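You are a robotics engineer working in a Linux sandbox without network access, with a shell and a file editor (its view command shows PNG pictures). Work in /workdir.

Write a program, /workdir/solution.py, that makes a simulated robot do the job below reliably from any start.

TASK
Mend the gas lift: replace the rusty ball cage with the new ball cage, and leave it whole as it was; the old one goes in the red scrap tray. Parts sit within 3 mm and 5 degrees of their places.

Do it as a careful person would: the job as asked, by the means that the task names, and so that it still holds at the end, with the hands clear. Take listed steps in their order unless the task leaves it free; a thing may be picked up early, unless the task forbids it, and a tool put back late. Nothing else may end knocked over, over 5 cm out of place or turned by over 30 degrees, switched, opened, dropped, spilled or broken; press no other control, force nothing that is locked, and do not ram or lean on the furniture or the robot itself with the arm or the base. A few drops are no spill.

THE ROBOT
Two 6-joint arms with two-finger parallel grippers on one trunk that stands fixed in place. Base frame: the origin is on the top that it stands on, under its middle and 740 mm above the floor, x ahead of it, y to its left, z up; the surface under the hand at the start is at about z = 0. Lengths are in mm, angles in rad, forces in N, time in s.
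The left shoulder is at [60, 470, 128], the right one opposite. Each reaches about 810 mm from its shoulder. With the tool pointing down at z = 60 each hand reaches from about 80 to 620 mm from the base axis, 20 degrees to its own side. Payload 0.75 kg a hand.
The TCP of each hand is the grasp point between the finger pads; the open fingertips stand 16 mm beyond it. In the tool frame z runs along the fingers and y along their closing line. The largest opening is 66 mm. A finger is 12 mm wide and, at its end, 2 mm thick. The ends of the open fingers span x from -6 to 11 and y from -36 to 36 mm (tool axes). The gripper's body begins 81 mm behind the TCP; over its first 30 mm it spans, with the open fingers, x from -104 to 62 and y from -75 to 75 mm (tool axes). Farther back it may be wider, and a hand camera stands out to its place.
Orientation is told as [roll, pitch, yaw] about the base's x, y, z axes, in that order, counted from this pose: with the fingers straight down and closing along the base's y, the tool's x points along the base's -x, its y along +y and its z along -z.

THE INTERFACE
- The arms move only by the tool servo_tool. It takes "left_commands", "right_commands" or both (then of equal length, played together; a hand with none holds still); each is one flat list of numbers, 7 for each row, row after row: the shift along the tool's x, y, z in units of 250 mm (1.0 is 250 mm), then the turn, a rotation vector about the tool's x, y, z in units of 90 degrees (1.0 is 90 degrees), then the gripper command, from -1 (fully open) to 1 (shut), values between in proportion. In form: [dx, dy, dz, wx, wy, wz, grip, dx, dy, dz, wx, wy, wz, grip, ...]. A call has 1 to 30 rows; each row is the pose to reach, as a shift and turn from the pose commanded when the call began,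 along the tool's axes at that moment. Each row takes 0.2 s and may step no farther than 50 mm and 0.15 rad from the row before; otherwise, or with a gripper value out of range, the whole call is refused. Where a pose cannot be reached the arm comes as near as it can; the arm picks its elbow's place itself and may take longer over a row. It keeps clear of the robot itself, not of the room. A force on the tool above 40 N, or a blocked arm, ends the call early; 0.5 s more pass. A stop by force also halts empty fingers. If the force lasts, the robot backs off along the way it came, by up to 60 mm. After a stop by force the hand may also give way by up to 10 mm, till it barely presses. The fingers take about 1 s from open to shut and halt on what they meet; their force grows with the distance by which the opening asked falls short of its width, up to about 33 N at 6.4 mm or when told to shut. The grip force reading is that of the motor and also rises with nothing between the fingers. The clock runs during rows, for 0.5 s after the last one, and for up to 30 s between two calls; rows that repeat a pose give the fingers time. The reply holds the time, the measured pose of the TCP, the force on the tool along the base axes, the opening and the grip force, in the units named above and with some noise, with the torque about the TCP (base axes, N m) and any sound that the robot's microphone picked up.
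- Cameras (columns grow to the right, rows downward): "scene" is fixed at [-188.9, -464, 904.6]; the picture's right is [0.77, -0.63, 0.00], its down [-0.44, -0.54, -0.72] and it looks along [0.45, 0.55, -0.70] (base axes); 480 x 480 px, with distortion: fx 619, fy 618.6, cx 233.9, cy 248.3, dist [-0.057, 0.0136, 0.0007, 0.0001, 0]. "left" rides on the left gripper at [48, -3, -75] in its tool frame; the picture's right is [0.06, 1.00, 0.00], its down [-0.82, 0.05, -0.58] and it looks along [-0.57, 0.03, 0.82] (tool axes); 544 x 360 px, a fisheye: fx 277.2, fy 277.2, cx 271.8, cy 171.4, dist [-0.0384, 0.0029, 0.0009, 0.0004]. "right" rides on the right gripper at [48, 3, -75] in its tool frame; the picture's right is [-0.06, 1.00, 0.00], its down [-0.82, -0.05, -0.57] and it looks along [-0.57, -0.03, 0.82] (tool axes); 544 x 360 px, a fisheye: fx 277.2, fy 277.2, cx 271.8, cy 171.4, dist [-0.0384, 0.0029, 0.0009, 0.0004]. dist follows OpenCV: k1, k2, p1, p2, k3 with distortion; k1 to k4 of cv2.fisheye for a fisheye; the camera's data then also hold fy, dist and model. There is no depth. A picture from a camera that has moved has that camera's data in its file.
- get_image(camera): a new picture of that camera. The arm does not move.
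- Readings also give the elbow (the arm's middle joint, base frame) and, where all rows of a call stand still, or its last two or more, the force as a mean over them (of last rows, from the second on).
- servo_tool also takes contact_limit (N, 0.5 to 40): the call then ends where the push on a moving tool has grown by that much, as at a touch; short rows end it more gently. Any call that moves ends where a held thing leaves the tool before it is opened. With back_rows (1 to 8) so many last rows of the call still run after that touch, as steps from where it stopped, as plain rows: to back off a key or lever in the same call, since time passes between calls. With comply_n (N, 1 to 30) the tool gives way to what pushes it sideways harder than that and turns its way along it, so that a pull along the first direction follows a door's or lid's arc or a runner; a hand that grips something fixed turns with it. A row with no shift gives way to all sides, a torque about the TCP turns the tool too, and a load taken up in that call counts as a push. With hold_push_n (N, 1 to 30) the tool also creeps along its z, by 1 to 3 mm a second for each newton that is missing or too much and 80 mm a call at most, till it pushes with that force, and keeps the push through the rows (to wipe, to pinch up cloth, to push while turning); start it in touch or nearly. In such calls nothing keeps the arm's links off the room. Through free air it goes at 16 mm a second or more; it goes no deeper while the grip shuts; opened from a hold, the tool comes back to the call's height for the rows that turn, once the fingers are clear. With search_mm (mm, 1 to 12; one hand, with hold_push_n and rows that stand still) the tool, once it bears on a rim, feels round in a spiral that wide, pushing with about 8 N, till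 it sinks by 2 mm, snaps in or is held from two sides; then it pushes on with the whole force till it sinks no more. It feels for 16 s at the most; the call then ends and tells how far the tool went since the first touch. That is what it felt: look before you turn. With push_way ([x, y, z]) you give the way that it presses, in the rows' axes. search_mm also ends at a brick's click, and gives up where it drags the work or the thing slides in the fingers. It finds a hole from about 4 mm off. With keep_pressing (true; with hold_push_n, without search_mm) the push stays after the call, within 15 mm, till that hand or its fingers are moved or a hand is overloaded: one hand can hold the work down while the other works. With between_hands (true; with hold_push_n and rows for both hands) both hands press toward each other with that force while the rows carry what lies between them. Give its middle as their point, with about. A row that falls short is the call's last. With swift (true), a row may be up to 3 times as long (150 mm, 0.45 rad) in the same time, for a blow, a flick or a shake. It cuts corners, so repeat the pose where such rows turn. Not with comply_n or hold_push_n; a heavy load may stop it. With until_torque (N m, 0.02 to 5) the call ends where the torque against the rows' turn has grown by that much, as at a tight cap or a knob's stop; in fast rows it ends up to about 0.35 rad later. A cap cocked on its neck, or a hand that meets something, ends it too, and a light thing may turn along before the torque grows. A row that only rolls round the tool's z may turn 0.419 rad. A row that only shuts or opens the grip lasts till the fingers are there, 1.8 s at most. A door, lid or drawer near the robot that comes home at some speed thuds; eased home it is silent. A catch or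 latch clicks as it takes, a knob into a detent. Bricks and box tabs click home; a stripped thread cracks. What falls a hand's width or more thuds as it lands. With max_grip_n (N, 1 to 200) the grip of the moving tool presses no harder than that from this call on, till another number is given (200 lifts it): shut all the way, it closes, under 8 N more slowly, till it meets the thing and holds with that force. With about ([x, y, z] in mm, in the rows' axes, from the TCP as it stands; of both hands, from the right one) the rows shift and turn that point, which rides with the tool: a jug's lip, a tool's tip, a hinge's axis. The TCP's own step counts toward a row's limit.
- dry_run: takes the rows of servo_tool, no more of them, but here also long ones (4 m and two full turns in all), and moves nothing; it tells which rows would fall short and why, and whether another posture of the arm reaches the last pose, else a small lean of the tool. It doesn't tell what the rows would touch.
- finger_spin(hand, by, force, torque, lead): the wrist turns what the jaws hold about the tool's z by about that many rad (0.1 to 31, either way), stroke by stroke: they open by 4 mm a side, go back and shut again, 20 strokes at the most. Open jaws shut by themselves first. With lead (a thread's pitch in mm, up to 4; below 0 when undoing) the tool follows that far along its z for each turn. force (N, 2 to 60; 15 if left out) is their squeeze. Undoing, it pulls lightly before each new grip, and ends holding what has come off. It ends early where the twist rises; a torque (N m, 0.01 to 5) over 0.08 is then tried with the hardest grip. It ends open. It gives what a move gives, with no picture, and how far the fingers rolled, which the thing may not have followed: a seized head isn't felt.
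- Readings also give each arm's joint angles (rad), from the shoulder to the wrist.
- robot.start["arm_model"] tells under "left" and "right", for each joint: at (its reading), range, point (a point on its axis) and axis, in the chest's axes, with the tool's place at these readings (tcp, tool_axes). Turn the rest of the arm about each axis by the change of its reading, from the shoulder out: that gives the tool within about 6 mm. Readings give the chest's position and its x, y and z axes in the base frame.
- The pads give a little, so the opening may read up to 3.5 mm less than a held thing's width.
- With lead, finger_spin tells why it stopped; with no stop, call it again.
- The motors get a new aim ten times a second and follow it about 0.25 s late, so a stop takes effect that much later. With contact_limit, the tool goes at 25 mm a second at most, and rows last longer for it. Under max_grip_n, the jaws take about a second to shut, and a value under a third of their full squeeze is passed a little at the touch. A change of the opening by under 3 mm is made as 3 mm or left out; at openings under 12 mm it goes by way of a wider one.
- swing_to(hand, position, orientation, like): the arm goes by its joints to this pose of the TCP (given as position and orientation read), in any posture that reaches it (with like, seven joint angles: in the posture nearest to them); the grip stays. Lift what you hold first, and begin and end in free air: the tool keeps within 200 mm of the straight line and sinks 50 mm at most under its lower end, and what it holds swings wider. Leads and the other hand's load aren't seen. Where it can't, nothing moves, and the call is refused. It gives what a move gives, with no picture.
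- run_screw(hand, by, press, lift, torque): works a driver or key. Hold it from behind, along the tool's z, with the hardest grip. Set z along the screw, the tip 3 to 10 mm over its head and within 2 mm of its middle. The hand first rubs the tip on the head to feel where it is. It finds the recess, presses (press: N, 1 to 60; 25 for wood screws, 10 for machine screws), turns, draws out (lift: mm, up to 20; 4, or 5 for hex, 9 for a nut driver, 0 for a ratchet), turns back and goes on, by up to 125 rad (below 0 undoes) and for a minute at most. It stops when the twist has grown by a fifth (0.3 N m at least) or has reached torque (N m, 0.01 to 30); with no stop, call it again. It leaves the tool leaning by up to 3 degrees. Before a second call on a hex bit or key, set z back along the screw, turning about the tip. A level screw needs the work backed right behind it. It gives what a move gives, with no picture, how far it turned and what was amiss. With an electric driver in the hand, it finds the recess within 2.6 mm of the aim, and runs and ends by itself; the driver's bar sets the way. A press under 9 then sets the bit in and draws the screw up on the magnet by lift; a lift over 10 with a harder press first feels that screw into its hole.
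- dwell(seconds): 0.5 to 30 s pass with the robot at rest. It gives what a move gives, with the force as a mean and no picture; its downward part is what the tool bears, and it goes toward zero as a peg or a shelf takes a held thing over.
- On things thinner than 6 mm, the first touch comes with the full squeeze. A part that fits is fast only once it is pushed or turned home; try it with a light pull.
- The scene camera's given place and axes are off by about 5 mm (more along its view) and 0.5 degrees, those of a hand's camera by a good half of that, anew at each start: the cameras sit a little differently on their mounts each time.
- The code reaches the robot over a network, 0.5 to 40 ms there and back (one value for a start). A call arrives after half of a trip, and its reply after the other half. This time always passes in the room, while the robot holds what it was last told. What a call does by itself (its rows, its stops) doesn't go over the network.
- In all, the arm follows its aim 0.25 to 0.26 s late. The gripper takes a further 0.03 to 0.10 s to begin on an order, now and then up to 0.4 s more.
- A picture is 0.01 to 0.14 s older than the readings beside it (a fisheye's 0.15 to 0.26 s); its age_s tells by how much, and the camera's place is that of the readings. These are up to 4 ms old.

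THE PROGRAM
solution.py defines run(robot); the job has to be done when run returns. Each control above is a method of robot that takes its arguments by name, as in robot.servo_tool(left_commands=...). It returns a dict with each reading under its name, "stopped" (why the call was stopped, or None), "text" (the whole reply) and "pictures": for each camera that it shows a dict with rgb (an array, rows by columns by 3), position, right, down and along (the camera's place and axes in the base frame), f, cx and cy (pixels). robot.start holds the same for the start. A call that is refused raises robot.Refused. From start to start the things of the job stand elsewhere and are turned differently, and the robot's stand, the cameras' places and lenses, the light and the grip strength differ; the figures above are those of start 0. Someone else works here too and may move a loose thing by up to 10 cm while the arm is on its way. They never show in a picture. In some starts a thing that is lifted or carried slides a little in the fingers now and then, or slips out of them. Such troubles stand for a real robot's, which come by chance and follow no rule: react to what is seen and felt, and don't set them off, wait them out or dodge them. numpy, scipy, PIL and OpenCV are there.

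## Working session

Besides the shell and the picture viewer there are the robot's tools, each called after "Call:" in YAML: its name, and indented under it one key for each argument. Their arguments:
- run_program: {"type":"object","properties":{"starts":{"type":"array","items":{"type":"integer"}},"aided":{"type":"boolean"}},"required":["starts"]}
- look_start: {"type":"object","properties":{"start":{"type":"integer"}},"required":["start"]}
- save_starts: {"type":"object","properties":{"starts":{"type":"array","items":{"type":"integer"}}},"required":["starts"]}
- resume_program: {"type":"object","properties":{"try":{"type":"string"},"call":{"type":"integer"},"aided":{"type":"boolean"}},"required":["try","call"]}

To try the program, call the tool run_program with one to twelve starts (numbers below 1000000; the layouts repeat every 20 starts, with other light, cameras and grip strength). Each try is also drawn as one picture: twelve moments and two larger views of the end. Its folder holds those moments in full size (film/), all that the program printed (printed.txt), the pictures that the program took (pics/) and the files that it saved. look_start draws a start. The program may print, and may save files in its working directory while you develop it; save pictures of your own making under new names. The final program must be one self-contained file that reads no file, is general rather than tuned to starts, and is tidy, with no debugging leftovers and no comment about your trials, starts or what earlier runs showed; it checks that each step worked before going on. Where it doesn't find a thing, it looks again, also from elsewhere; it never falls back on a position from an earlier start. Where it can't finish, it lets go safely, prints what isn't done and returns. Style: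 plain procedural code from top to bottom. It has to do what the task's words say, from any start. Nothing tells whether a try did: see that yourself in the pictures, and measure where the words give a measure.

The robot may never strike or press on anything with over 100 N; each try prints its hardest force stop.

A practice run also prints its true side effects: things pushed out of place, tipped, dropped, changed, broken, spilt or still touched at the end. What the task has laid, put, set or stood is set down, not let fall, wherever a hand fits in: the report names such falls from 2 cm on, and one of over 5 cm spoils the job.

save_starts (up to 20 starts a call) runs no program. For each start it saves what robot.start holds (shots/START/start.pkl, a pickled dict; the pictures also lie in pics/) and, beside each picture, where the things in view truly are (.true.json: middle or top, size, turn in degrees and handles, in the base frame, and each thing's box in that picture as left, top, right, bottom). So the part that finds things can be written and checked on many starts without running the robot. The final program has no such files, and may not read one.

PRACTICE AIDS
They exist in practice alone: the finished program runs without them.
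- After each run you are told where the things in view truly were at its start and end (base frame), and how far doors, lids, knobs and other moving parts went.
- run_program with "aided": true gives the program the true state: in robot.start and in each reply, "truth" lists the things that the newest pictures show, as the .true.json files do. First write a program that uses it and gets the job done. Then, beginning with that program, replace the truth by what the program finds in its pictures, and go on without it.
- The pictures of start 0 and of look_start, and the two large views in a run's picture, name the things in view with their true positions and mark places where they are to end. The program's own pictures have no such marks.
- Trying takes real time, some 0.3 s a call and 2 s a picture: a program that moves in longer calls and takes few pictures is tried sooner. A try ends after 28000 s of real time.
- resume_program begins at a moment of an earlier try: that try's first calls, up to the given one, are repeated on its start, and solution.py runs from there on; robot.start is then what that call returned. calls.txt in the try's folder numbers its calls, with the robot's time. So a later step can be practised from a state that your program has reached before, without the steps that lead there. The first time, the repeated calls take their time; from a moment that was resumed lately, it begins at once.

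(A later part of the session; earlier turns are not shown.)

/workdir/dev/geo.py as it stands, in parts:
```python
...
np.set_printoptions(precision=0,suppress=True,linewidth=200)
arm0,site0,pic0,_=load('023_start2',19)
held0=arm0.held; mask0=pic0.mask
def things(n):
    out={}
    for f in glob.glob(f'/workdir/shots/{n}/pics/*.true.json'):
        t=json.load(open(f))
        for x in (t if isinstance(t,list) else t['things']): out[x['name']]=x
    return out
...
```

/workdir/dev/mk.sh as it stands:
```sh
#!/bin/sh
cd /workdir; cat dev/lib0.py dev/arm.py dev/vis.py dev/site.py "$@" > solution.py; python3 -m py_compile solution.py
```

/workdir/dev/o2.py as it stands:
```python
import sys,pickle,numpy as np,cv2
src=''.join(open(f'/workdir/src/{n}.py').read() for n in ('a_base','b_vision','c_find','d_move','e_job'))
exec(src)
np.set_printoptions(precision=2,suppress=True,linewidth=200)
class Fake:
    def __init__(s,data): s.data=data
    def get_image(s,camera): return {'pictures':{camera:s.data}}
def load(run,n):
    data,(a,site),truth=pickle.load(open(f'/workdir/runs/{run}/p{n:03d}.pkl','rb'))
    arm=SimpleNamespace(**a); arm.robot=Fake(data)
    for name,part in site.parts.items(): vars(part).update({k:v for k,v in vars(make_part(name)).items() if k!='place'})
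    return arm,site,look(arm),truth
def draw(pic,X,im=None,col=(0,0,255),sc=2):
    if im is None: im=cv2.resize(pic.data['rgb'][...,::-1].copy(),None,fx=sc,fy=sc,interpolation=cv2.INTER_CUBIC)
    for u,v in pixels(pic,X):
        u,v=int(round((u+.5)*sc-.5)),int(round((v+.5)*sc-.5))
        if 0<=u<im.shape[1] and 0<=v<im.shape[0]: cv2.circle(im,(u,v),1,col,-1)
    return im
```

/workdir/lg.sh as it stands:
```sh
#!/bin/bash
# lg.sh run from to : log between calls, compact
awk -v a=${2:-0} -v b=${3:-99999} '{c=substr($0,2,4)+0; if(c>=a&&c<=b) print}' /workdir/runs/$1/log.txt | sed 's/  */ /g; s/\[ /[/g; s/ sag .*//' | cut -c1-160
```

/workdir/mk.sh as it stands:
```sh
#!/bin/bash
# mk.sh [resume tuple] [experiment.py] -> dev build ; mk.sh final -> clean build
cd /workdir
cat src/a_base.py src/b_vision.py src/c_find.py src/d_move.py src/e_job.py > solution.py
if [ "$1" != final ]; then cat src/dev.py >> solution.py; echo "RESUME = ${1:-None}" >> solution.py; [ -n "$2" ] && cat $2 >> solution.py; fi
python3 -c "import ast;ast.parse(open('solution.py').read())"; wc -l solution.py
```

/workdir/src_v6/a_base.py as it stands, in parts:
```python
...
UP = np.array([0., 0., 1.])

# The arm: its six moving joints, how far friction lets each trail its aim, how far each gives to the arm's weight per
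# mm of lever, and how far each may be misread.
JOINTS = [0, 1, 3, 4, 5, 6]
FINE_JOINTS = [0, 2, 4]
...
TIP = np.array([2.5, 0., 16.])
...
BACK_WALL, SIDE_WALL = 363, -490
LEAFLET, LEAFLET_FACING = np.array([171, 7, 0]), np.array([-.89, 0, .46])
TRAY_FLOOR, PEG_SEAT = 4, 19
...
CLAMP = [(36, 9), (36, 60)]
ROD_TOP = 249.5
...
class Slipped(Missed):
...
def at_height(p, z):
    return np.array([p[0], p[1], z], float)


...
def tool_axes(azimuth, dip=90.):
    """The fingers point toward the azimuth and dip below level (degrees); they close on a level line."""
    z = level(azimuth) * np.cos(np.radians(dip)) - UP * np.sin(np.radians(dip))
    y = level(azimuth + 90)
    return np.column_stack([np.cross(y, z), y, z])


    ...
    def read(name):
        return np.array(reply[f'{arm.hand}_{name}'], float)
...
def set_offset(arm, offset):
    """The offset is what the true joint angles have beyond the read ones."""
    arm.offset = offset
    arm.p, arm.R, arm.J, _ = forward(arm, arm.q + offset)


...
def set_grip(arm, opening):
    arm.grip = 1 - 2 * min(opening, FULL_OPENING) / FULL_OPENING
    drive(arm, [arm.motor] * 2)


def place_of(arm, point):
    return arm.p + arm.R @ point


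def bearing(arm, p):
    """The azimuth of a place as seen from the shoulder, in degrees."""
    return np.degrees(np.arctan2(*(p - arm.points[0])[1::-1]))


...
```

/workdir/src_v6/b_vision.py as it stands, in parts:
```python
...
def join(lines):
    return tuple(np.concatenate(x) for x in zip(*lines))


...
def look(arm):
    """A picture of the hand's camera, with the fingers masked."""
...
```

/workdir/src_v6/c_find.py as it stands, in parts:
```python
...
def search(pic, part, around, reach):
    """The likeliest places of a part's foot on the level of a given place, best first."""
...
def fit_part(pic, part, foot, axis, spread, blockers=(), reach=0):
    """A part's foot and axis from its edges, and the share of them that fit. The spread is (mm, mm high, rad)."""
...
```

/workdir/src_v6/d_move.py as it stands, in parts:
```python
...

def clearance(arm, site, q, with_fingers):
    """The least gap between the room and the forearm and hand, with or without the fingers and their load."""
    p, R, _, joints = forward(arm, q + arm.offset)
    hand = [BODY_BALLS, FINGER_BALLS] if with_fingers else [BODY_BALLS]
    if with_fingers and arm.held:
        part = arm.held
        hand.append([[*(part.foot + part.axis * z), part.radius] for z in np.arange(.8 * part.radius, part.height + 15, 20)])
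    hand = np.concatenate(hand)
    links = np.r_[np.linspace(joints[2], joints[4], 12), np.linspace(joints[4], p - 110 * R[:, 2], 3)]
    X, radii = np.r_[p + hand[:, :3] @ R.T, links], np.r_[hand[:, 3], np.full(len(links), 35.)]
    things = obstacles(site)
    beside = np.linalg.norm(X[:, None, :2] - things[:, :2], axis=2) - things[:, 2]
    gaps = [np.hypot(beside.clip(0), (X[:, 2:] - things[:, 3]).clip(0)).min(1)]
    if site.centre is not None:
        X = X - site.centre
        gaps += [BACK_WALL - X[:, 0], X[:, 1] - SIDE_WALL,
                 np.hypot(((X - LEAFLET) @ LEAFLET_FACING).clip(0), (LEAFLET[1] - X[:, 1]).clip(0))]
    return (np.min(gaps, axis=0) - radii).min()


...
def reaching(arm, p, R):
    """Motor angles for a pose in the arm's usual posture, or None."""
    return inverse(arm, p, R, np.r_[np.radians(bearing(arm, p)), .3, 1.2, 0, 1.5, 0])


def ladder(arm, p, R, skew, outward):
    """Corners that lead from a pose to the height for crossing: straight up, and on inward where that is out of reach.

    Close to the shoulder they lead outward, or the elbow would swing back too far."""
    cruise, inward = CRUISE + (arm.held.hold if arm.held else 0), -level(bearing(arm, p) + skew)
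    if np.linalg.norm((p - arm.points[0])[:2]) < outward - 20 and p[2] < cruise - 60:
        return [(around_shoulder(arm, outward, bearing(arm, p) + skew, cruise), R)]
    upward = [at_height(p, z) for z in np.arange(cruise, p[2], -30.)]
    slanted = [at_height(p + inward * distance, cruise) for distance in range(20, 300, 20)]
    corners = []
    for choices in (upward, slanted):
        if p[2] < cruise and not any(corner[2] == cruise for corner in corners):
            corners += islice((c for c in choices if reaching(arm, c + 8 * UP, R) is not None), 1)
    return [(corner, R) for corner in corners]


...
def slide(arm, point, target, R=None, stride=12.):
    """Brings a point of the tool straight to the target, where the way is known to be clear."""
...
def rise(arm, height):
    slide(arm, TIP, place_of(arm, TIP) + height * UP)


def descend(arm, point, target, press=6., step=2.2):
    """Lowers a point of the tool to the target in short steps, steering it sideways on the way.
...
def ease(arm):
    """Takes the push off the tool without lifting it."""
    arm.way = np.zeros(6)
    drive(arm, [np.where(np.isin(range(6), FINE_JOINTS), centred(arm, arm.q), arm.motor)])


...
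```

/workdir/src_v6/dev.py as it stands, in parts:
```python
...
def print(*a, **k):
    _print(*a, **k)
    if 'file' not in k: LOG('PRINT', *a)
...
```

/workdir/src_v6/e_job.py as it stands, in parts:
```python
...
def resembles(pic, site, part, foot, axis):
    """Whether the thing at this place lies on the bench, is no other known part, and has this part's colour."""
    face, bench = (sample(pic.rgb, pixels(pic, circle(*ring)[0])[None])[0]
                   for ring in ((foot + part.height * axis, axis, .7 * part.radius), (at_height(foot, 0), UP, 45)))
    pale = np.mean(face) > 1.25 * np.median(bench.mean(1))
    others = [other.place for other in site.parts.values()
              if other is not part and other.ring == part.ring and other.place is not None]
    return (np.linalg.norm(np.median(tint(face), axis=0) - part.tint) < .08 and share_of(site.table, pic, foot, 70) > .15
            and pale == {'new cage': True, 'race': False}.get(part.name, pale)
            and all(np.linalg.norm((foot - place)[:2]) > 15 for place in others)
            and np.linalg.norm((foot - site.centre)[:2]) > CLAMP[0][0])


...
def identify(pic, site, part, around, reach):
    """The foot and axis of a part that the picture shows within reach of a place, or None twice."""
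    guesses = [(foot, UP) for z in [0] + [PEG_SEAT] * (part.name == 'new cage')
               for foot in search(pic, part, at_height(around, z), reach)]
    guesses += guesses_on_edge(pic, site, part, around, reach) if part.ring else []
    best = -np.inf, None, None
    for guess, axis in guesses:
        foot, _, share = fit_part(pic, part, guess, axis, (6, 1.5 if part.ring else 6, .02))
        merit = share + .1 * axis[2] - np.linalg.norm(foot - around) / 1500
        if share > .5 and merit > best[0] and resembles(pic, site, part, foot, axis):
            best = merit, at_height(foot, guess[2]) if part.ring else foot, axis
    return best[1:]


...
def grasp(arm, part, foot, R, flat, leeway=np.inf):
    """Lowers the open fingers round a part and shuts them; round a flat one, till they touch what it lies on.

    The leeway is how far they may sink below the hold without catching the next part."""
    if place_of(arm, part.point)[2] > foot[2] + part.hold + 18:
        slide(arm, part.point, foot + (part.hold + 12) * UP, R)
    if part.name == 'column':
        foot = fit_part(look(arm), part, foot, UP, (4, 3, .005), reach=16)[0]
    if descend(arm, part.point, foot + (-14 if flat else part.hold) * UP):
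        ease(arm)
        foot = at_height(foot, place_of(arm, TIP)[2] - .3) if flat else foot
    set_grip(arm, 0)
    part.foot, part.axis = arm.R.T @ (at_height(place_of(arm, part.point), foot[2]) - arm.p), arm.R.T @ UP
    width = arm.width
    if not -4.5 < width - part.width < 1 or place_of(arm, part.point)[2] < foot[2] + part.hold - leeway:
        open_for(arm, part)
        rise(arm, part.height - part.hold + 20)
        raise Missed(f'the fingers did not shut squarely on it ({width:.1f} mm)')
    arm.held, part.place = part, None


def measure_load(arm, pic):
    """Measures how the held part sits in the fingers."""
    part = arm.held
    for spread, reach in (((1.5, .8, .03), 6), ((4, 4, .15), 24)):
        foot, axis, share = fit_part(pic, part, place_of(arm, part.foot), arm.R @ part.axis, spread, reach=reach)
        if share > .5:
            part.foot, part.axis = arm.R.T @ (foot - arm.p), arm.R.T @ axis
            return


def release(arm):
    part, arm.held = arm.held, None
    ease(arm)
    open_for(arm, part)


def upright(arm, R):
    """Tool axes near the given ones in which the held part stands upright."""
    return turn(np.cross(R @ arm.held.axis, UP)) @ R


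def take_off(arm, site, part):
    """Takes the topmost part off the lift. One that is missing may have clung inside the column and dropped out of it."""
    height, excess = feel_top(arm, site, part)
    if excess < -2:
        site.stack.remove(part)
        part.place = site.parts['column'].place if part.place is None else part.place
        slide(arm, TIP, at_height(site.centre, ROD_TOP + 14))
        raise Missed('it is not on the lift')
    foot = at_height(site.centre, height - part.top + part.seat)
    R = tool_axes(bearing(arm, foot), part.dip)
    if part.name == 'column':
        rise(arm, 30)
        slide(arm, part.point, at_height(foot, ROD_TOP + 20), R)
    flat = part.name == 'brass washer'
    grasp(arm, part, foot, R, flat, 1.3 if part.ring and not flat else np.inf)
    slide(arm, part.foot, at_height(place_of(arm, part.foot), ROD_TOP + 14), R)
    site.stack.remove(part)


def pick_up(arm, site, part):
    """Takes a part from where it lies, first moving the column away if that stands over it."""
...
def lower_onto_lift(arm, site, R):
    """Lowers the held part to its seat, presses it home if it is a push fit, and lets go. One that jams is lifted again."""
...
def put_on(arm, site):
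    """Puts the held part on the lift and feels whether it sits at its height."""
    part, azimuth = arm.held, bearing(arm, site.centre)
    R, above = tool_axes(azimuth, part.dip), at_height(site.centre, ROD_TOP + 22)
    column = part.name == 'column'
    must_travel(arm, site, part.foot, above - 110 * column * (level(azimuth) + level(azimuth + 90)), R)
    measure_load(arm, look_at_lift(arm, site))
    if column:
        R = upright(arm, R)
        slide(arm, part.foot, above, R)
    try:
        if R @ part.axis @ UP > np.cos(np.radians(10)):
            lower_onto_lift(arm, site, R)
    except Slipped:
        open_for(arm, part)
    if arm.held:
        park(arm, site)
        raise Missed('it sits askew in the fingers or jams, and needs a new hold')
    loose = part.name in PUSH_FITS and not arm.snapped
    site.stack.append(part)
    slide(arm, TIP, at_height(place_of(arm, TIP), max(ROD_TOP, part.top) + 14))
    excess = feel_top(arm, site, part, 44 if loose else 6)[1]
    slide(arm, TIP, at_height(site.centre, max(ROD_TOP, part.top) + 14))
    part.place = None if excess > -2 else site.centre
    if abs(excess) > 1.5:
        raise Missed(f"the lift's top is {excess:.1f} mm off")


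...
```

```bash
cd /workdir && cat > /tmp/t8.py <<'E'
import glob,re
# width changes while holding: slides
for d in sorted(glob.glob('/workdir/runs/03[234]_start*')):
    cur=None
    for l in open(d+'/log.txt'):
        m=re.search(r'GRASPED ([a-z ]+) w ([\d.]+)',l)
        if m: cur=(m.group(1),float(m.group(2))); foot0=None; continue
        m=re.search(r'fit_part ([a-z ]+) ([\d.]+) \[.*?\] d \[(.*?)\] tilt \[(.*?)\]',l)
        if m: last=m.groups(); continue
        m=re.search(r'load ([a-z ]+) \[(.*?)\] \[(.*?)\]',l)
        if m and cur:
            dd=[float(x) for x in last[2].split()]
            if float(last[1])<.55 or max(map(abs,dd))>3.5: print(d[-12:],l[:6],cur,'share',last[1],'d',dd,'tilt',last[3])
E
python3 /tmp/t8.py
```

```text
/032_start10 [ 477  ('race', 24.4) share 0.51 d [0.1, 0.2, -0.2] tilt 5.4 2.0
/032_start10 [ 519  ('race', 24.4) share 0.53 d [-0.0, -0.1, -0.1] tilt 5.7 2.7
/032_start11 [ 135  ('column', 49.2) share 0.87 d [3.7, 0.6, 0.3] tilt -0.8 -0.8
/032_start11 [ 586  ('clip', 19.3) share 0.52 d [0.3, 0.3, -0.4] tilt 0.6 2.8
/032_start13 [ 160  ('column', 49.2) share 0.85 d [3.7, 0.4, 1.1] tilt  0.2 -0.7
/032_start15 [ 133  ('column', 49.6) share 0.85 d [3.9, 1.4, 0.6] tilt -0.6 -1.0
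/032_start15 [ 684  ('brass washer', 24.8) share 0.52 d [0.4, 0.4, -0.3] tilt 1.4 2.7
/032_start15 [ 744  ('clip', 19.6) share 0.51 d [0.3, 0.1, -0.3] tilt 0.3 2.6
s/032_start3 [ 475  ('fibre washer', 21.6) share 0.54 d [1.7, 1.9, 0.1] tilt -1.3  4.0
s/032_start6 [  64  ('clip', 20.8) share 0.54 d [0.1, -0.0, -0.1] tilt -1.3 -0.5
s/032_start6 [ 677  ('brass washer', 26.6) share 0.53 d [0.6, 0.3, -0.1] tilt 2.4 1.1
s/032_start6 [ 795  ('cap', 51.0) share 0.54 d [0.5, 0.3, -0.4] tilt 1.0 2.1
s/032_start9 [ 591  ('brass washer', 25.1) share 0.53 d [0.0, -1.0, -0.5] tilt 2.0 2.4
/033_start16 [  24  ('cap', 51.0) share 0.83 d [0.4, -0.1, -4.9] tilt -1.7 -0.2
/033_start16 [ 130  ('column', 47.9) share 0.92 d [4.0, 0.2, 0.1] tilt -0.3 -0.3
/033_start17 [ 138  ('column', 49.4) share 0.70 d [3.8, 0.4, -0.1] tilt -0.4 -0.4
/033_start17 [ 349  ('new cage', 21.9) share 0.54 d [-0.1, 0.2, -0.2] tilt 1.8 4.4
/033_start48 [ 580  ('clip', 19.5) share 0.52 d [-0.3, -0.7, -0.4] tilt 1.2 2.3
/033_start50 [ 683  ('clip', 20.1) share 0.53 d [-0.3, -0.6, -0.2] tilt 1.2 2.1
/033_start71 [ 632  ('brass washer', 24.8) share 0.52 d [0.1, -0.3, -0.4] tilt 1.9 3.6
/033_start93 [ 136  ('column', 49.2) share 0.90 d [5.8, 0.9, 0.3] tilt -2.1 -0.7
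034_start101 [ 669  ('brass washer', 26.7) share 0.30 d [1.0, 0.3, 2.1] tilt  4.2 -0.5
034_start102 [  95  ('brass washer', 26.1) share 0.53 d [1.3, 0.7, -0.4] tilt 0.5 0.1
034_start102 [ 511  ('column', 49.6) share 0.47 d [-2.8, -4.2, -0.8] tilt 3.3 3.7
034_start102 [ 531  ('column', 49.6) share 0.34 d [-12.3, 1.5, -3.6] tilt 9.2 0.1
034_start102 [ 538  ('column', 49.6) share 0.31 d [-16.6, 0.4, 2.0] tilt 11.4  0.8
034_start103 [  66  ('clip', 20.6) share 0.52 d [-0.6, -0.2, -0.1] tilt -1.7 -0.4
034_start103 [ 454  ('fibre washer', 21.8) share 0.53 d [0.4, 0.2, -0.4] tilt -1.4  3.4
034_start103 [ 646  ('clip', 19.8) share 0.44 d [0.4, 0.7, -1.8] tilt 4.5 1.7
034_start104 [ 515  ('column', 49.5) share 0.71 d [0.4, -3.9, 1.1] tilt 3.6 4.5
034_start105 [ 656  ('clip', 19.5) share 0.54 d [-0.1, -0.4, -0.3] tilt 1.6 3.2
034_start109 [  64  ('clip', 19.4) share 0.52 d [0.4, 0.1, -0.2] tilt -2.2 -1.3
034_start109 [ 138  ('column', 49.3) share 0.84 d [3.7, 0.4, 0.1] tilt -0.8 -0.9
034_start109 [ 564  ('brass washer', 25.0) share 0.52 d [-0.2, -0.2, -0.5] tilt 0.9 2.8
/034_start17 [ 135  ('column', 49.4) share 0.90 d [3.6, -0.9, 0.1] tilt -1.2  0.1
/034_start17 [ 664  ('brass washer', 25.9) share 0.53 d [0.3, -0.3, -0.2] tilt 0.4 2.1
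/034_start19 [ 141  ('column', 49.6) share 0.63 d [4.1, 0.6, -1.1] tilt -1.2 -0.6
/034_start19 [ 658  ('brass washer', 25.8) share 0.54 d [0.5, 0.6, -0.6] tilt 2.7 3.7
```

```bash
cd /workdir && for x in 023_start2:197 023_start5:176 023_start5:223 028_start5:244 032_start13:95 032_start15:214 032_start15:298 034_start17:165; do r=${x%:*}; c=${x#*:}; echo "## $x"; ./lg.sh $r $((c-2)) $((c+1)) | grep -v -E "nudge|descend" | tail -7 | cut -c1-140; done
```

```text
## 023_start2:197
[195 268.1] travel True [345.8 -305.1 270.0] miss [0.5 2.7 2.1] [0.2 0.0 -0.1]
[196 268.1] look p037 tip [346.3 -302.4 272.1] w 21.3
[196 268.1] tray None
[197 268.1] STOPPED stopped in row 10 (right hand): the held thing left the tool; the commanded pose is now the measured one
[197 268.1] TEXT ['heard: thud']
[197 271.2] PRINT rusty cage: it slipped out of the fingers; trying again
[198 272.9] grip 37.4 -> 37.0 tip [165.4 -244.8 278.6] F [-0.4 0.2 0.4]
## 023_start5:176
[175 208.6] grip 0 -> 23.0 tip [249.5 -116.1 226.3] F [3.0 6.8 5.2]
[176 208.6] STOPPED stopped in row 4 (right hand): the held thing left the tool; the commanded pose is now the measured one
[176 209.9] PRINT fibre washer: it slipped out of the fingers; trying again
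[177 211.2] grip 37.7 -> 37.8 tip [248.8 -116.4 230.5] F [-0.1 -0.4 0.4]
## 023_start5:223
[222 253.0] grip 0 -> 23.0 tip [249.7 -115.6 224.6] F [2.7 6.6 8.5]
[223 253.0] STOPPED stopped in row 6 (right hand): the held thing left the tool; the commanded pose is now the measured one
[223 255.3] PRINT fibre washer: it slipped out of the fingers; trying again
[224 256.8] grip 37.7 -> 38.1 tip [250.0 -115.7 264.3] F [1.5 0.4 -0.2]
[224 256.8] travel False [238.3 -137.7 73.4] miss [11.8 22.0 190.9] [-0.2 -0.1 0.3]
[224 256.8] travel False [212.3 -186.1 153.4] miss [37.8 70.4 110.9] [-0.2 -0.1 0.3]
## 028_start5:244
[243 288.4] grip 0 -> 23.0 tip [249.4 -115.8 222.3] F [2.0 4.2 4.4]
[243 288.4] GRASPED race w 23.0 tip-foot [-0.1 -0.5 0.6]
[244 288.4] STOPPED stopped in row 7 (right hand): the held thing left the tool; the commanded pose is now the measured one
[244 290.5] PRINT race: it slipped out of the fingers; trying again
[245 292.1] grip 39 -> 38.9 tip [248.9 -115.7 261.6] F [2.3 3.1 3.4]
## 032_start13:95
[93 101.2] ease tip [291.7 -153.7 233.1] F [0.2 -0.4 -0.8]
[94 102.4] grip 0 -> 26.5 tip [291.1 -153.5 233.1] F [-0.1 -1.0 0.2]
[94 102.4] GRASPED brass washer w 26.5 tip-foot [-0.9 0.4 0.0]
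[95 102.4] STOPPED stopped in row 6 (right hand): the held thing left the tool; the commanded pose is now the measured one
[95 104.3] PRINT brass washer: it slipped out of the fingers; trying again
[96 105.9] grip 41 -> 40.5 tip [290.5 -154.6 261.3] F [-0.8 -0.2 -1.3]
## 032_start15:214
[213 240.8] grip 0 -> 22.9 tip [275.6 -83.8 222.0] F [0.5 0.5 0.1]
[213 240.8] GRASPED race w 22.9 tip-foot [0.3 0.4 0.6]
[214 240.8] STOPPED stopped in row 6 (right hand): the held thing left the tool; the commanded pose is now the measured one
[214 242.8] PRINT race: it slipped out of the fingers; trying again
[215 244.3] grip 39 -> 38.9 tip [275.0 -84.4 263.9] F [-0.3 -0.9 -1.2]
## 032_start15:298
[297 328.8] look p023 tip [140.9 -78.9 280.7] w 21.1 [('rusty', [153.0, -81.0, 279.0], 0)]
[297 328.8] tray [246.8 157.6 4.0] 13
[298 328.8] STOPPED stopped in row 4 (right hand): the held thing left the tool; the commanded pose is now the measured one
[298 328.8] TEXT ['heard: thud']
[298 330.7] PRINT rusty cage: it slipped out of the fingers; trying again
[299 332.1] grip 37 -> 37.0 tip [187.6 -134.0 278.5] F [0.0 0.2 0.7]
[299 332.1] travel False [184.1 -143.4 75.3] miss [3.5 9.4 203.2] [0.1 0.1 -1.2]
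## 034_start17:165
[164 188.6] grip 0 -> 22.7 tip [299.2 -102.3 227.4] F [0.5 0.5 -0.4]
[164 188.6] GRASPED fibre washer w 22.7 tip-foot [-0.3 -0.3 2.0]
[165 188.6] STOPPED stopped in row 5 (right hand): the held thing left the tool; the commanded pose is now the measured one
[165 190.0] PRINT fibre washer: it slipped out of the fingers; trying again
[166 191.3] grip 37 -> 36.7 tip [299.3 -102.1 235.8] F [5.5 7.3 5.7]
```

```bash
cd /workdir && cat > /tmp/t9.py <<'E'
exec(open('/workdir/dev/o2.py').read())
import glob,time,os
def hold_height(part): return (part.point-part.foot)@part.axis
def measure(arm,pic,verbose=False):
    part=arm.held
    foot,axis=place_of(arm,part.foot),arm.R@part.axis
    first=best=fit_part(pic,part,foot,axis,(1.5,.8,.03),reach=6)
    for slid in np.arange(0,part.height-hold_height(part),6):
        fit=foot-slid*axis,axis
        for reach in (24,8):
            fit=fit_part(pic,part,*fit[:2],(4,4,.15),reach=reach)
        if verbose: print('   ',slid,round(fit[2],2),fit[0]-foot,np.degrees(fit[1][:2]))
        if fit[2]>best[2]+.08: best=fit
    return first,best,foot
for n in (42,43,44):
    arm,site,pic,truth=load('034_start102',n); t=time.time(); r=measure(arm,pic,True); print(n,r[1][2],r[1][0]-r[2],time.time()-t)
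from multiprocessing import Pool
def job(f):
    run,n=f.split('/')[-2],int(f[-7:-4])
    data,(a,site),truth=pickle.load(open(f,'rb'))
    if not a['held'] or a['held'].ring: return
    arm,site,pic,truth=load(run,n)
    first,best,foot=measure(arm,pic)
    return f"{run} {n} {arm.held.name} first {first[2]:.2f} {first[0]-foot} "+('' if best is first else f'BEST {best[2]:.2f} {best[0]-foot} {np.degrees(best[1][:2]-first[1][:2])}')
res=[r for r in Pool(2).map(job,sorted(glob.glob('/workdir/runs/03[34]_start*/p*.pkl'))) if r]
print(len(res)); print('\n'.join(r for r in res if 'BEST' in r or float(r.split('first ')[1][:4])<.6))
E
python3 /tmp/t9.py
```

```text
    0.0 0.41 [-2.8  -4.17 -0.36] [2.59 3.91]
    6.0 0.43 [-2.36 -3.73 -6.82] [1.86 3.14]
    12.0 0.28 [ -3.26  -4.6  -10.66] [2.6  3.79]
    18.0 0.33 [ -5.54  -8.89 -23.01] [3.55 5.89]
    24.0 0.85 [ -3.15  -4.33 -26.96] [2.03 2.89]
    30.0 0.85 [ -3.16  -4.32 -26.96] [2.04 2.89]
    36.0 0.5 [  4.69   0.67 -27.71] [-0.81  1.46]
    42.0 0.41 [ -1.38  -1.8  -41.4 ] [0.52 0.7 ]
    48.0 0.4 [ -1.42  -1.81 -43.53] [0.46 0.59]
    54.0 0.37 [ -0.52   0.4  -49.39] [-0.15 -0.66]
42 0.8476190476190476 [ -3.15  -4.33 -26.96] 0.6368849277496338
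    0.0 0.34 [-12.7    1.34  -3.72] [9.33 0.14]
    6.0 0.59 [-14.51   0.8  -12.43] [9.01 0.24]
    12.0 0.6 [-11.89   2.09 -12.89] [9.09 0.26]
    18.0 0.53 [ -9.63   3.31 -13.31] [ 8.48 -0.11]
    24.0 0.27 [  2.55  -0.78 -16.58] [2.45 0.79]
    30.0 0.18 [ -7.55   5.2  -30.67] [ 6.64 -0.73]
    36.0 0.16 [ -7.24   5.33 -36.34] [ 6.15 -0.73]
    42.0 0.2 [ -7.7    4.93 -41.81] [ 6.07 -0.41]
    48.0 0.18 [ -4.59   6.45 -46.59] [ 4.84 -0.84]
    54.0 0.19 [-10.06   2.95 -53.74] [6.9  0.86]
43 0.5887850467289719 [-14.51   0.8  -12.43] 0.6200618743896484
    0.0 0.37 [-21.3   -1.95   1.53] [13.08  1.77]
    6.0 0.61 [-25.85  -3.98 -10.96] [13.94  2.78]
    12.0 0.5 [ -8.72   5.04 -11.64] [ 7.75 -0.6 ]
    18.0 0.24 [  9.63   0.57 -15.58] [-0.39  0.49]
    24.0 0.24 [ 10.32   1.01 -15.66] [-0.69  0.32]
    30.0 0.19 [-11.51   4.74 -29.53] [ 7.3  -0.61]
    36.0 0.22 [ -5.55   7.93 -35.32] [ 4.33 -1.94]
    42.0 0.21 [-10.42   5.11 -39.49] [ 5.79 -0.81]
    48.0 0.18 [ -9.21   5.6  -46.99] [ 6.13 -0.24]
    54.0 0.18 [-12.56   3.29 -52.75] [7.42 0.95]
44 0.6071428571428571 [-25.85  -3.98 -10.96] 0.6065611839294434
106
033_start16 4 cap first 0.46 [ 0.22 -0.02 -0.55] BEST 0.82 [ 0.37 -0.05 -4.88] [1.07 0.16]
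033_start16 50 cap first 0.52 [-1.75 -0.57 -1.24] BEST 0.82 [-0.18 -0.31 -3.04] [-0.36 -0.33]
033_start17 11 column first 0.70 [ 3.77  0.4  -0.07] BEST 0.92 [ 4.56  0.55 -1.09] [-0.46 -0.07]
034_start102 42 column first 0.39 [-2.61 -4.02  0.24] BEST 0.85 [ -3.15  -4.33 -26.96] [-0.48 -1.08]
034_start102 43 column first 0.27 [-2.84  5.69  0.25] BEST 0.59 [-14.51   0.8  -12.43] [3.25 1.84]
034_start102 44 column first 0.10 [-2.22  3.51  0.07] BEST 0.61 [-25.85  -3.98 -10.96] [9.43 3.11]
034_start103 11 column first 0.74 [ 2.17 -0.01  1.62] BEST 0.82 [ 2.07 -0.07  2.55] [0.09 0.02]
034_start103 16 column first 0.78 [-1.17 -0.31  1.62] BEST 0.86 [-1.17 -0.27  2.57] [0.08 0.01]
034_start103 43 column first 0.69 [1.17 0.72 1.85] BEST 0.78 [1.28 0.86 2.79] [-0.02 -0.02]
034_start104 40 column first 0.69 [ 0.44 -4.03  1.16] BEST 0.83 [ 1.92 -2.69  1.3 ] [-1.42 -1.33]
034_start19 11 column first 0.63 [ 4.07  0.56 -1.12] BEST 0.79 [ 2.26 -0.3  -2.08] [1.84 0.9 ]
```

```bash
cd /workdir && ./lg.sh 034_start17 166 256 | grep -E "FELT|descend|grip 0|PRINT|GRASPED|nudge" | cut -c1-130 | awk '/FELT/{p=1} /descend \[/ && !p {next} p{print} /PRINT/{p=0}' | head -70
```

```text
[181 204.2] FELT fibre washer -1.0 at 228.5 tip [299.9 -102.5 228.9] ()
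[181 204.2] descend [299.9 -102.5 228.9] to [299.5 -102.0 226.6] () F [1.6 3.5 2.3]
[182 204.9] nudge [-0.3 0.3 -2.3] -> [300.0 -101.3 224.8] F [4.0 5.9 4.5] w 36.7
[182 204.9] descended False miss [0.5 0.7 -1.7]
[183 206.0] grip 0 -> 23.2 tip [299.8 -101.4 224.4] F [0.0 0.4 0.7]
[185 208.6] PRINT fibre washer: the fingers did not shut squarely on it (23.2 mm); trying again
[200 221.8] FELT fibre washer -0.7 at 228.8 tip [299.9 -103.2 229.6] ()
[200 221.8] descend [299.9 -103.2 229.6] to [299.6 -102.0 226.9] () F [-0.7 -0.1 -0.4]
[201 222.5] nudge [-0.2 0.8 -2.7] -> [300.8 -101.6 228.0] F [3.5 5.2 5.8] w 37.3
[202 223.3] nudge [-0.8 -0.3 -0.6] -> [300.0 -102.4 225.7] F [3.7 5.3 3.9] w 37.3
[202 223.3] descended False miss [0.4 -0.4 -1.3]
[203 224.6] grip 0 -> 22.4 tip [299.1 -102.8 225.5] F [0.9 0.8 2.0]
[205 227.6] PRINT fibre washer: the fingers did not shut squarely on it (22.4 mm); trying again
[220 240.7] FELT fibre washer -0.8 at 228.7 tip [299.4 -103.1 231.5] ()
[220 240.7] descend [299.4 -103.1 231.5] to [299.5 -102.0 226.8] () F [-2.9 -5.0 -3.1]
[221 241.4] nudge [0.1 0.8 -2.3] -> [300.9 -101.0 231.1] F [3.7 3.3 4.7] w 37.5
[222 242.1] nudge [-1.0 -0.7 -2.8] -> [300.0 -101.6 225.1] F [4.6 6.1 4.8] w 37.5
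[222 242.1] descended False miss [0.5 0.4 -1.7]
[223 243.4] grip 0 -> 21.9 tip [299.5 -101.1 225.2] F [4.8 4.8 6.1]
[225 246.1] PRINT fibre washer: the fingers did not shut squarely on it (21.9 mm); trying again
[240 259.5] FELT fibre washer -0.9 at 228.6 tip [299.8 -102.0 228.7] ()
[240 259.5] descend [299.8 -102.0 228.7] to [299.4 -101.9 226.7] () F [-1.8 -1.6 -0.9]
[241 260.2] nudge [-0.3 0.0 -2.0] -> [299.7 -101.7 227.3] F [4.1 5.5 5.1] w 36.7
[242 260.9] nudge [-0.2 -0.2 -0.6] -> [299.6 -101.9 226.3] F [4.6 6.2 5.5] w 36.7
[242 260.9] descended False miss [0.2 0.1 -0.4]
[243 262.2] grip 0 -> 21.6 tip [298.7 -102.6 226.4] F [-2.7 -4.6 0.0]
[243 262.2] GRASPED fibre washer w 21.6 tip-foot [-0.7 -0.7 1.3]
[247 270.1] descend [227.5 -280.4 11.5] to [227.4 -284.2 -16.0] () F [3.2 1.9 0.0]
[248 270.8] nudge [-0.1 -2.7 -2.3] -> [228.0 -282.0 10.5] F [2.4 4.2 2.4] w 21.6
[249 271.5] nudge [-0.4 -1.5 -2.3] -> [227.2 -284.8 7.3] F [3.1 3.7 1.1] w 21.6
[250 272.3] nudge [0.1 0.4 -2.3] -> [227.1 -284.3 4.4] F [4.6 3.5 1.7] w 21.6
[251 273.1] nudge [0.2 0.0 -2.3] -> [227.5 -283.5 2.8] F [3.1 3.0 1.5] w 21.6
[252 273.8] nudge [-0.1 -0.5 -2.3] -> [228.1 -284.1 0.5] F [3.0 3.9 2.5] w 21.6
[253 274.5] nudge [-0.5 -0.1 -2.3] -> [227.6 -284.0 -1.3] F [2.9 2.7 2.8] w 21.6
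[254 275.2] nudge [-0.1 -0.1 -2.3] -> [227.5 -283.8 -2.7] F [3.4 3.3 8.3] w 21.6
[254 275.2] descended True miss [0.1 0.4 13.3]
```

```bash
cd /workdir && python3 - <<'E'
import re
def sub(f,a,b,n=1):
    s=open(f).read(); assert s.count(a)>=1,(f,a); open(f,'w').write(s.replace(a,b,n))
d='src/d_move.py'; e='src/e_job.py'; a='src/a_base.py'
sub(d,'''def clearance(arm, site, q, with_fingers):''','''def wall_gap(site, X):
    """How far points are in front of the walls and the leaflet."""
    X = X - site.centre
    leaflet = np.hypot(((X - LEAFLET) @ LEAFLET_FACING).clip(0), (LEAFLET[1] - X[..., 1]).clip(0))
    return np.min([BACK_WALL - X[..., 0], X[..., 1] - SIDE_WALL, leaflet], axis=0)


def hold_height(part):
    """How far above its foot the held part is gripped."""
    return (part.point - part.foot) @ part.axis


def clearance(arm, site, q, with_fingers):''')
sub(d,'''    X, radii = np.r_[p + hand[:, :3] @ R.T, links], np.r_[hand[:, 3], np.full(len(links), 35.)]
''','''    X = np.r_[p + hand[:, :3] @ R.T, links]
    radii = np.r_[hand[:, 3], ELBOW_RADIUS, np.full(len(links) - 1, LINK_RADIUS)]
''')
sub(d,'''    gaps = [np.hypot(beside.clip(0), (X[:, 2:] - things[:, 3]).clip(0)).min(1)]
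    if site.centre is not None:
        X = X - site.centre
        gaps += [BACK_WALL - X[:, 0], X[:, 1] - SIDE_WALL,
                 np.hypot(((X - LEAFLET) @ LEAFLET_FACING).clip(0), (LEAFLET[1] - X[:, 1]).clip(0))]
    return (np.min(gaps, axis=0) - radii).min()
''','''    gaps = np.hypot(beside.clip(0), (X[:, 2:] - things[:, 3]).clip(0)).min(1)
    if site.centre is not None:
        gaps = np.minimum(gaps, wall_gap(site, X))
    return (gaps - radii).min()
''')
sub(d,"CRUISE + (arm.held.hold if arm.held else 0)","CRUISE + (hold_height(arm.held) if arm.held else 0)")
sub(a,'''# The arm: its six moving joints, how far friction lets each trail its aim, how far each gives to the arm's weight per
# mm of lever, and how far each may be misread.
''','''# The arm: its girth, its six moving joints, how far friction lets each trail its aim, how far each gives to the arm's
# weight per mm of lever, and how far each may be misread.
ELBOW_RADIUS, LINK_RADIUS = 58., 35.
''')
sub(e,'''            and np.linalg.norm((foot - site.centre)[:2]) > CLAMP[0][0])''','''            and np.linalg.norm((foot - site.centre)[:2]) > CLAMP[0][0] and wall_gap(site, at_height(foot, 0)) > 0)''')
sub(e,'''    guesses = [(foot, UP) for z in [0] + [PEG_SEAT] * (part.name == 'new cage')
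               for foot in search(pic, part, at_height(around, z), reach)]
''','''    levels = [0] + [PEG_SEAT] * (part.name == 'new cage') if part.ring else [0, -4, 4, -8, 8]
    guesses = [(foot, UP) for z in levels for foot in search(pic, part, at_height(around, z), reach)]
''')
sub(e,'''    """Measures how the held part sits in the fingers."""
    part = arm.held
    for spread, reach in (((1.5, .8, .03), 6), ((4, 4, .15), 24)):
        foot, axis, share = fit_part(pic, part, place_of(arm, part.foot), arm.R @ part.axis, spread, reach=reach)
        if share > .5:
            part.foot, part.axis = arm.R.T @ (foot - arm.p), arm.R.T @ axis
            return
''','''    """Measures how the held part sits in the fingers: it may have tilted, and a tall one may have slid down."""
    part = arm.held
    foot, axis = place_of(arm, part.foot), arm.R @ part.axis
    best = fit_part(pic, part, foot, axis, (1.5, .8, .03), reach=6)
    if best[2] < (.5 if part.ring else .8):
        for slid in np.arange(0, max(part.height - hold_height(part), 1), 6):
            fit = foot - slid * axis, axis
            for reach in (24, 8):
                fit = fit_part(pic, part, *fit[:2], (4, 4, .15), reach=reach)
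            best = fit if fit[2] > best[2] + .08 else best
    if best[2] > .5:
        part.foot, part.axis = arm.R.T @ (best[0] - arm.p), arm.R.T @ best[1]
''')
sub(e,'''    if descend(arm, part.point, foot + (-14 if flat else part.hold) * UP):
        ease(arm)
        foot = at_height(foot, place_of(arm, TIP)[2] - .3) if flat else foot
    set_grip(arm, 0)
''','''    lowest = foot[2] + part.hold - leeway
    for attempt in range(4):
        if attempt:
            rise(arm, 7)
        if descend(arm, part.point, foot + (-14 if flat else part.hold) * UP):
            ease(arm)
            foot = at_height(foot, place_of(arm, TIP)[2] - .3) if flat else foot
        if place_of(arm, part.point)[2] > lowest:
            break
    set_grip(arm, 0)
''')
sub(e,"place_of(arm, part.point)[2] < foot[2] + part.hold - leeway:","place_of(arm, part.point)[2] < lowest:")
sub(e,"1.3 if part.ring and not flat else np.inf)","1.3 if part.height < 7 and not flat else np.inf)")
E
cat > /tmp/t10.py <<'E'
exec(open('/workdir/dev/o2.py').read())
arm,site,pic,truth=load('034_start102',42); part=arm.held
set_offset(arm,np.zeros(6))
for c in [(287,-157),(358,-157),(287,-87),(252,-122),(217,-87),(375,-150)]:
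    c=np.array([*c,0.]); az=bearing(arm,c); R=tool_axes(az,60); out=[]
    for dz in range(0,90,10):
        foot=at_height(c,271.5+dz)
        out.append(int(reaching(arm,foot+105*UP-R@part.point,R) is not None))
    print(c,out)
E
python3 /tmp/t10.py; python3 /tmp/t5.py
```

```text
[ 287. -157.    0.] [1, 1, 1, 1, 1, 1, 1, 1, 1]
[ 358. -157.    0.] [1, 1, 1, 1, 1, 1, 1, 1, 0]
[287. -87.   0.] [1, 1, 1, 1, 1, 1, 1, 0, 0]
[ 252. -122.    0.] [1, 1, 1, 1, 1, 1, 1, 1, 1]
[217. -87.   0.] [1, 1, 1, 1, 1, 1, 1, 1, 1]
[ 375. -150.    0.] [1, 1, 1, 1, 1, 1, 1, 0, 0]
lift (287, -157)                             | lift (358, -157)                             | lift (287, -87)                             
 400   s  s  .  .  .  .  .  s  A  A  s  .  . |  400   s  o  o  o  .  .  .  s  A  A  s  .  . |  400   .  .  .  .  .  .  .  s  A  A  A  A  A
 360   A  A  s  s  .  .  .  .  .  .  .  .  . |  360   s  o  o  o  s  .  .  .  .  .  .  .  . |  360   A  s  .  .  .  .  .  .  .  .  .  s  A
 320   A  o  o  o  .  .  .  .  o  o  o  .  . |  320   .  o  o  o  s  .  .  .  o  o  o  .  . |  320   o  o  s  .  .  .  .  .  o  o  o  s  A
 280   s  o  o  o  s  .  o  o  o  T  o  T  . |  280   .  .  s  A  .  .  o  o  o  T  o  T  . |  280   o  o  A  .  .  .  o  o  o  T  o  s  A
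 240   .  o  o  o  A  .  .  .  .  .  .  .  . |  240   .  .  .  .  .  .  .  .  .  .  .  .  . |  240   o  o  A  .  .  .  .  .  .  .  .  s  A
 200   .  .  s  s  .  .  .  .  .  .  .  .  s |  200   .  .  .  .  .  .  .  .  .  .  .  .  s |  200   .  s  .  .  .  .  s  s  s  .  .  s  A
 160   .  .  .  .  .  .  .  .  .  .  .  .  s |  160   .  .  .  .  .  .  .  .  .  .  .  .  s |  160   .  .  .  .  .  s  s  s  s  s  .  s  A
 120   .  .  .  .  .  .  .  s  s  .  .  .  s |  120   .  .  .  .  .  .  .  s  s  .  .  .  s |  120   .  .  .  .  .  s  s  A  A  s  .  A  A
  80   s  .  .  .  .  .  s  s  s  s  s  T  A |   80   s  .  .  .  .  .  s  s  s  s  s  T  A |   80   s  .  .  .  .  s  A  A  A  s  s  A  A
  40   A  .  .  .  .  .  s  s  s  s  T  T  T |   40   A  .  .  .  .  .  s  s  s  s  T  T  T |   40   A  .  .  .  .  s  A  A  A  A  A  A  A
lift (252, -122)                             | lift (217, -87)                             
 400   A  A  .  .  .  .  .  s  A  A  s  A  A |  400   A  A  .  .  .  .  .  s  A  A  A  A  A
 360   .  .  .  .  .  .  .  .  .  .  .  .  s |  360   s  .  .  .  .  .  .  .  .  .  .  s  A
 320   A  A  s  .  .  .  .  .  o  o  o  .  s |  320   .  .  .  .  .  .  .  .  o  o  o  s  A
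 280   o  o  o  s  .  .  o  o  o  T  o  .  A |  280   o  s  .  .  .  .  o  o  o  T  o  s  A
 240   o  o  o  A  .  .  .  .  .  .  .  .  A |  240   o  o  s  .  .  .  .  .  .  .  .  s  A
 200   s  o  o  A  .  .  .  .  .  .  .  .  A |  200   o  o  A  .  .  .  s  s  s  .  .  s  A
 160   .  .  .  .  .  .  .  s  s  .  .  .  A |  160   o  s  A  .  .  s  s  s  s  s  .  s  A
 120   .  .  .  .  .  .  s  s  s  s  .  .  A |  120   A  .  .  .  .  s  s  A  A  s  .  A  A
  80   A  .  .  .  .  .  s  A  A  s  s  T  A |   80   A  .  .  .  .  s  A  A  A  s  s  A  A
  40   A  .  .  .  .  .  s  A  A  s  T  T  A |   40   A  .  .  .  .  s  A  A  A  A  A  A  A
```

```bash
cd /workdir && python3 - <<'E'
def sub(f,a,b,n=1):
    s=open(f).read(); assert s.count(a)>=1,(f,a); open(f,'w').write(s.replace(a,b,n))
d='src/d_move.py'; e='src/e_job.py'; a='src/a_base.py'
sub(e,'''    if column:
        R = upright(arm, R)
        slide(arm, part.foot, above, R)
    try:
        if R @ part.axis @ UP > np.cos(np.radians(10)):
            lower_onto_lift(arm, site, R)
''','''    if column and sits_well(part):
        slide(arm, part.foot, above + 30 * UP, upright(arm, R))
        measure_load(arm, look(arm))
    try:
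        if sits_well(part):
            lower_onto_lift(arm, site, upright(arm, R) if column else R)
''')
sub(e,'''def release(arm):''','''def sits_well(part):
    """Whether the held part has neither tilted nor slid much in the fingers."""
    tilt = np.degrees(np.arccos(min(tool_axes(0, part.dip) @ part.axis @ UP, 1)))
    return tilt < 10 and abs(hold_height(part) - part.hold) < 12


def release(arm):''')
sub(e,'''    slide(arm, part.foot, at_height(place_of(arm, part.foot), ROD_TOP + 14), R)
    site.stack.remove(part)
''','''    slide(arm, part.foot, at_height(place_of(arm, part.foot), ROD_TOP + 14), R)
    site.stack.remove(part)
    if not part.ring:
        measure_load(arm, look(arm))
''')
E
sed -i 's/^    R, above = tool_axes(azimuth, part.dip), at_height(site.centre, ROD_TOP + 22)$/&/' src/e_job.py
sed -i "s/site0,pic0,_=load('023_start2',19)/site0,pic0,_=load('023_start2',19)/" dev/geo.py; (python3 dev/geo.py 0 1 2 3 4 5 6 7 8 9 > /tmp/g1.txt &  python3 dev/geo.py 10 11 12 13 14 15 16 17 18 19 > /tmp/g2.txt; wait); cat /tmp/g1.txt /tmp/g2.txt | sed -E 's/pick (new |race|fibr|colu|bras|clip|cap)g[0-9]+ on g[0-9]+/ok/g' | cut -c1-330
```

```text
0 [ 287. -157.] tray [ 26. 141.] cap@250/0g98 clip@250/18g104 bras@250/32g43 colu@420/10g120 pick colug105 colu@420/28g87 pick fibrg27 fibr@250/48(-60,90)g30 race@250/62(40,90)g34 vis 699835067063 rust@520/61(-60,75)g49 ok pick race(40,90)g34 on g34 pick fibr(-60,90)g44 on g44 ok ok ok ok
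1 [ 358. -157.] tray [  8. 138.] cap@250/0g98 clip@250/18g104 bras@250/32g47 colu@420/10g122 pick colug105 colu@420/-8g37 pick fibrg27 fibr@250/48g30 race@250/62g61 vis 379773047095 rust@545/56g42 ok ok ok ok ok ok ok
2 [287. -86.] tray [  0. 188.] cap@250/0g27 clip@250/18g33 bras@250/32g23 colu@420/10g51 pick colug51 colu@420/28g52 pick fibrg27 fibr@250/48g27 race@250/62g23 vis 09x102152xx0 rust@615/68(-20,75)g40 ok ok ok ok ok ok ok
3 [ 287. -157.] tray [-23. 230.] cap@250/0g98 clip@250/18g104 bras@250/32g43 colu@420/10g120 pick colug105 colu@420/28g87 pick fibrg27 fibr@250/48(-60,90)g30 race@250/62(40,90)g34 vis 499105292090 rust@580/69(0,75)g85 ok pick race(40,90)g34 on g34 pick fibr(-60,90)g44 on g44 ok ok ok ok
4 [287. -86.] tray [  9. 185.] cap@250/0g27 clip@250/18g33 bras@250/32g23 colu@420/10g51 pick colug51 colu@420/28g52 pick fibrg27 fibr@250/48g27 race@250/62g23 vis 18x002062xx0 rust@616/67(-20,75)g36 ok ok ok ok ok ok ok
5 [ 252. -122.] tray [-14. 221.] cap@250/0g63 clip@250/18g69 bras@250/32g59 colu@420/10g82 pick colug87 colu@420/28g88 pick fibrg22 fibr@250/48(-20,90)g22 race@250/62g23 vis 499307540080 rust@596/73(0,75)g61 pick new (20,90)g30 on g30 ok pick fibr(-20,90)g39 on g39 ok ok ok ok
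6 [ 358. -157.] tray [ -6. 221.] cap@250/0g98 clip@250/18g104 bras@250/32g47 colu@420/10g122 pick colug105 colu@420/-8g37 pick fibrg27 fibr@250/48g30 race@250/62g61 vis 179161075095 rust@609/61(0,75)g76 ok ok ok ok ok ok ok
7 [ 358. -157.] tray [-13. 224.] cap@250/0g98 clip@250/18g104 bras@250/32g47 colu@420/10g122 pick colug105 colu@420/-8g37 pick fibrg27 fibr@250/48g30 race@250/62g61 vis 279151085095 rust@608/62(0,75)g79 ok ok ok ok ok ok ok
8 [ 252. -122.] tray [ -9. 211.] cap@250/0g63 clip@250/18g69 bras@250/32g59 colu@420/10g82 pick colug87 colu@420/28g88 pick fibrg22 fibr@250/48(-20,90)g22 race@250/62g23 vis 599307441080 rust@588/72(-20,75)g69 pick new (20,90)g30 on g30 ok pick fibr(-20,90)g39 on g39 ok ok ok ok
9 [216. -86.] tray [ -8. 199.] cap@250/0g27 clip@250/18g32 bras@250/32g23 colu@420/10g45 pick colug50 colu@420/28g52 pick fibr(-100,90)g18 fibr@250/48g26 race@250/62g23 vis 59x509820xx0 rust@602/76(-40,75)g51 pick new (-40,90)g27 on g24 ok ok ok ok ok ok
10 [ 287. -157.] tray [ 17. 166.] cap@250/0g98 clip@250/18g104 bras@250/32g43 colu@420/10g120 pick colug105 colu@420/28g87 pick fibrg27 fibr@250/48(-60,90)g30 race@250/62(40,90)g34 vis 599635067072 rust@538/63g52 ok pick race(40,90)g34 on g34 pick fibr(-60,90)g44 on g44 ok ok ok ok
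11 [216. -86.] tray [  5. 155.] cap@250/0g27 clip@250/18g32 bras@250/32g23 colu@420/10g45 pick colug50 colu@420/28g52 pick fibr(-100,90)g18 fibr@250/48g26 race@250/62g23 vis 79x208650xx0 rust@563/73(-80,75)g53 pick new (-40,90)g27 on g24 ok ok ok ok ok ok
12 [ 287. -157.] tray [ 16. 191.] cap@250/0g98 clip@250/18g104 bras@250/32g43 colu@420/10g120 pick colug105 colu@420/28g87 pick fibrg27 fibr@250/48(-60,90)g30 race@250/62(40,90)g34 vis 499424067082 rust@560/64g37 ok pick race(40,90)g34 on g34 pick fibr(-60,90)g44 on g44 ok ok ok ok
13 [ 287. -157.] tray [ 15. 232.] cap@250/0g98 clip@250/18g104 bras@250/32g43 colu@420/10g120 pick colug105 colu@420/28g87 pick fibrg27 fibr@250/48(-60,90)g30 race@250/62(40,90)g34 vis 299012074090 rust@596/66(0,75)g61 ok pick race(40,90)g34 on g34 pick fibr(-60,90)g44 on g44 ok ok ok ok
14 [ 287. -157.] tray [ 29. 221.] cap@250/0g98 clip@250/18g104 bras@250/32g43 colu@420/10g120 pick colug105 colu@420/28g87 pick fibrg27 fibr@250/48(-60,90)g30 race@250/62(40,90)g34 vis 199223076082 rust@592/64(-20,75)g63 ok pick race(40,90)g34 on g34 pick fibr(-60,90)g44 on g44 ok ok ok ok
15 [287. -86.] tray [ 23. 205.] cap@250/0g27 clip@250/18g33 bras@250/32g23 colu@420/10g51 pick colug51 colu@420/28g52 pick fibrg27 fibr@250/48g27 race@250/62g23 vis 07x001052xx0 rust@640/67(-40,60)g62 ok ok ok ok ok ok ok
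16 [ 358. -157.] tray [ 36. 154.] cap@250/0g98 clip@250/18g104 bras@250/32g47 colu@420/10g122 pick colug105 colu@420/-8g37 pick fibrg27 fibr@250/48g30 race@250/62g61 vis 369670029195 rust@574/54(-60,75)g65 ok ok ok ok ok ok ok
17 [287. -86.] tray [  1. 203.] cap@250/0g27 clip@250/18g33 bras@250/32g23 colu@420/10g51 pick colug51 colu@420/28g52 pick fibrg27 fibr@250/48g27 race@250/62g23 vis 09x103151xx0 rust@630/69(-40,60)g78 ok ok ok ok ok ok ok
18 [287. -86.] tray [ 16. 143.] cap@250/0g27 clip@250/18g33 bras@250/32g23 colu@420/10g51 pick colug51 colu@420/28g52 pick fibrg27 fibr@250/48g27 race@250/62g23 vis 29x202056xx2 rust@580/65(-60,75)g40 ok ok ok ok ok ok ok
19 [287. -86.] tray [  8. 143.] cap@250/0g27 clip@250/18g33 bras@250/32g23 colu@420/10g51 pick colug51 colu@420/28g52 pick fibrg27 fibr@250/48g27 race@250/62g23 vis 29x203055xx1 rust@577/66(-60,75)g50 ok ok ok ok ok ok ok
```

```bash
cd /workdir && ./mk.sh
```

```text
1240 solution.py
```

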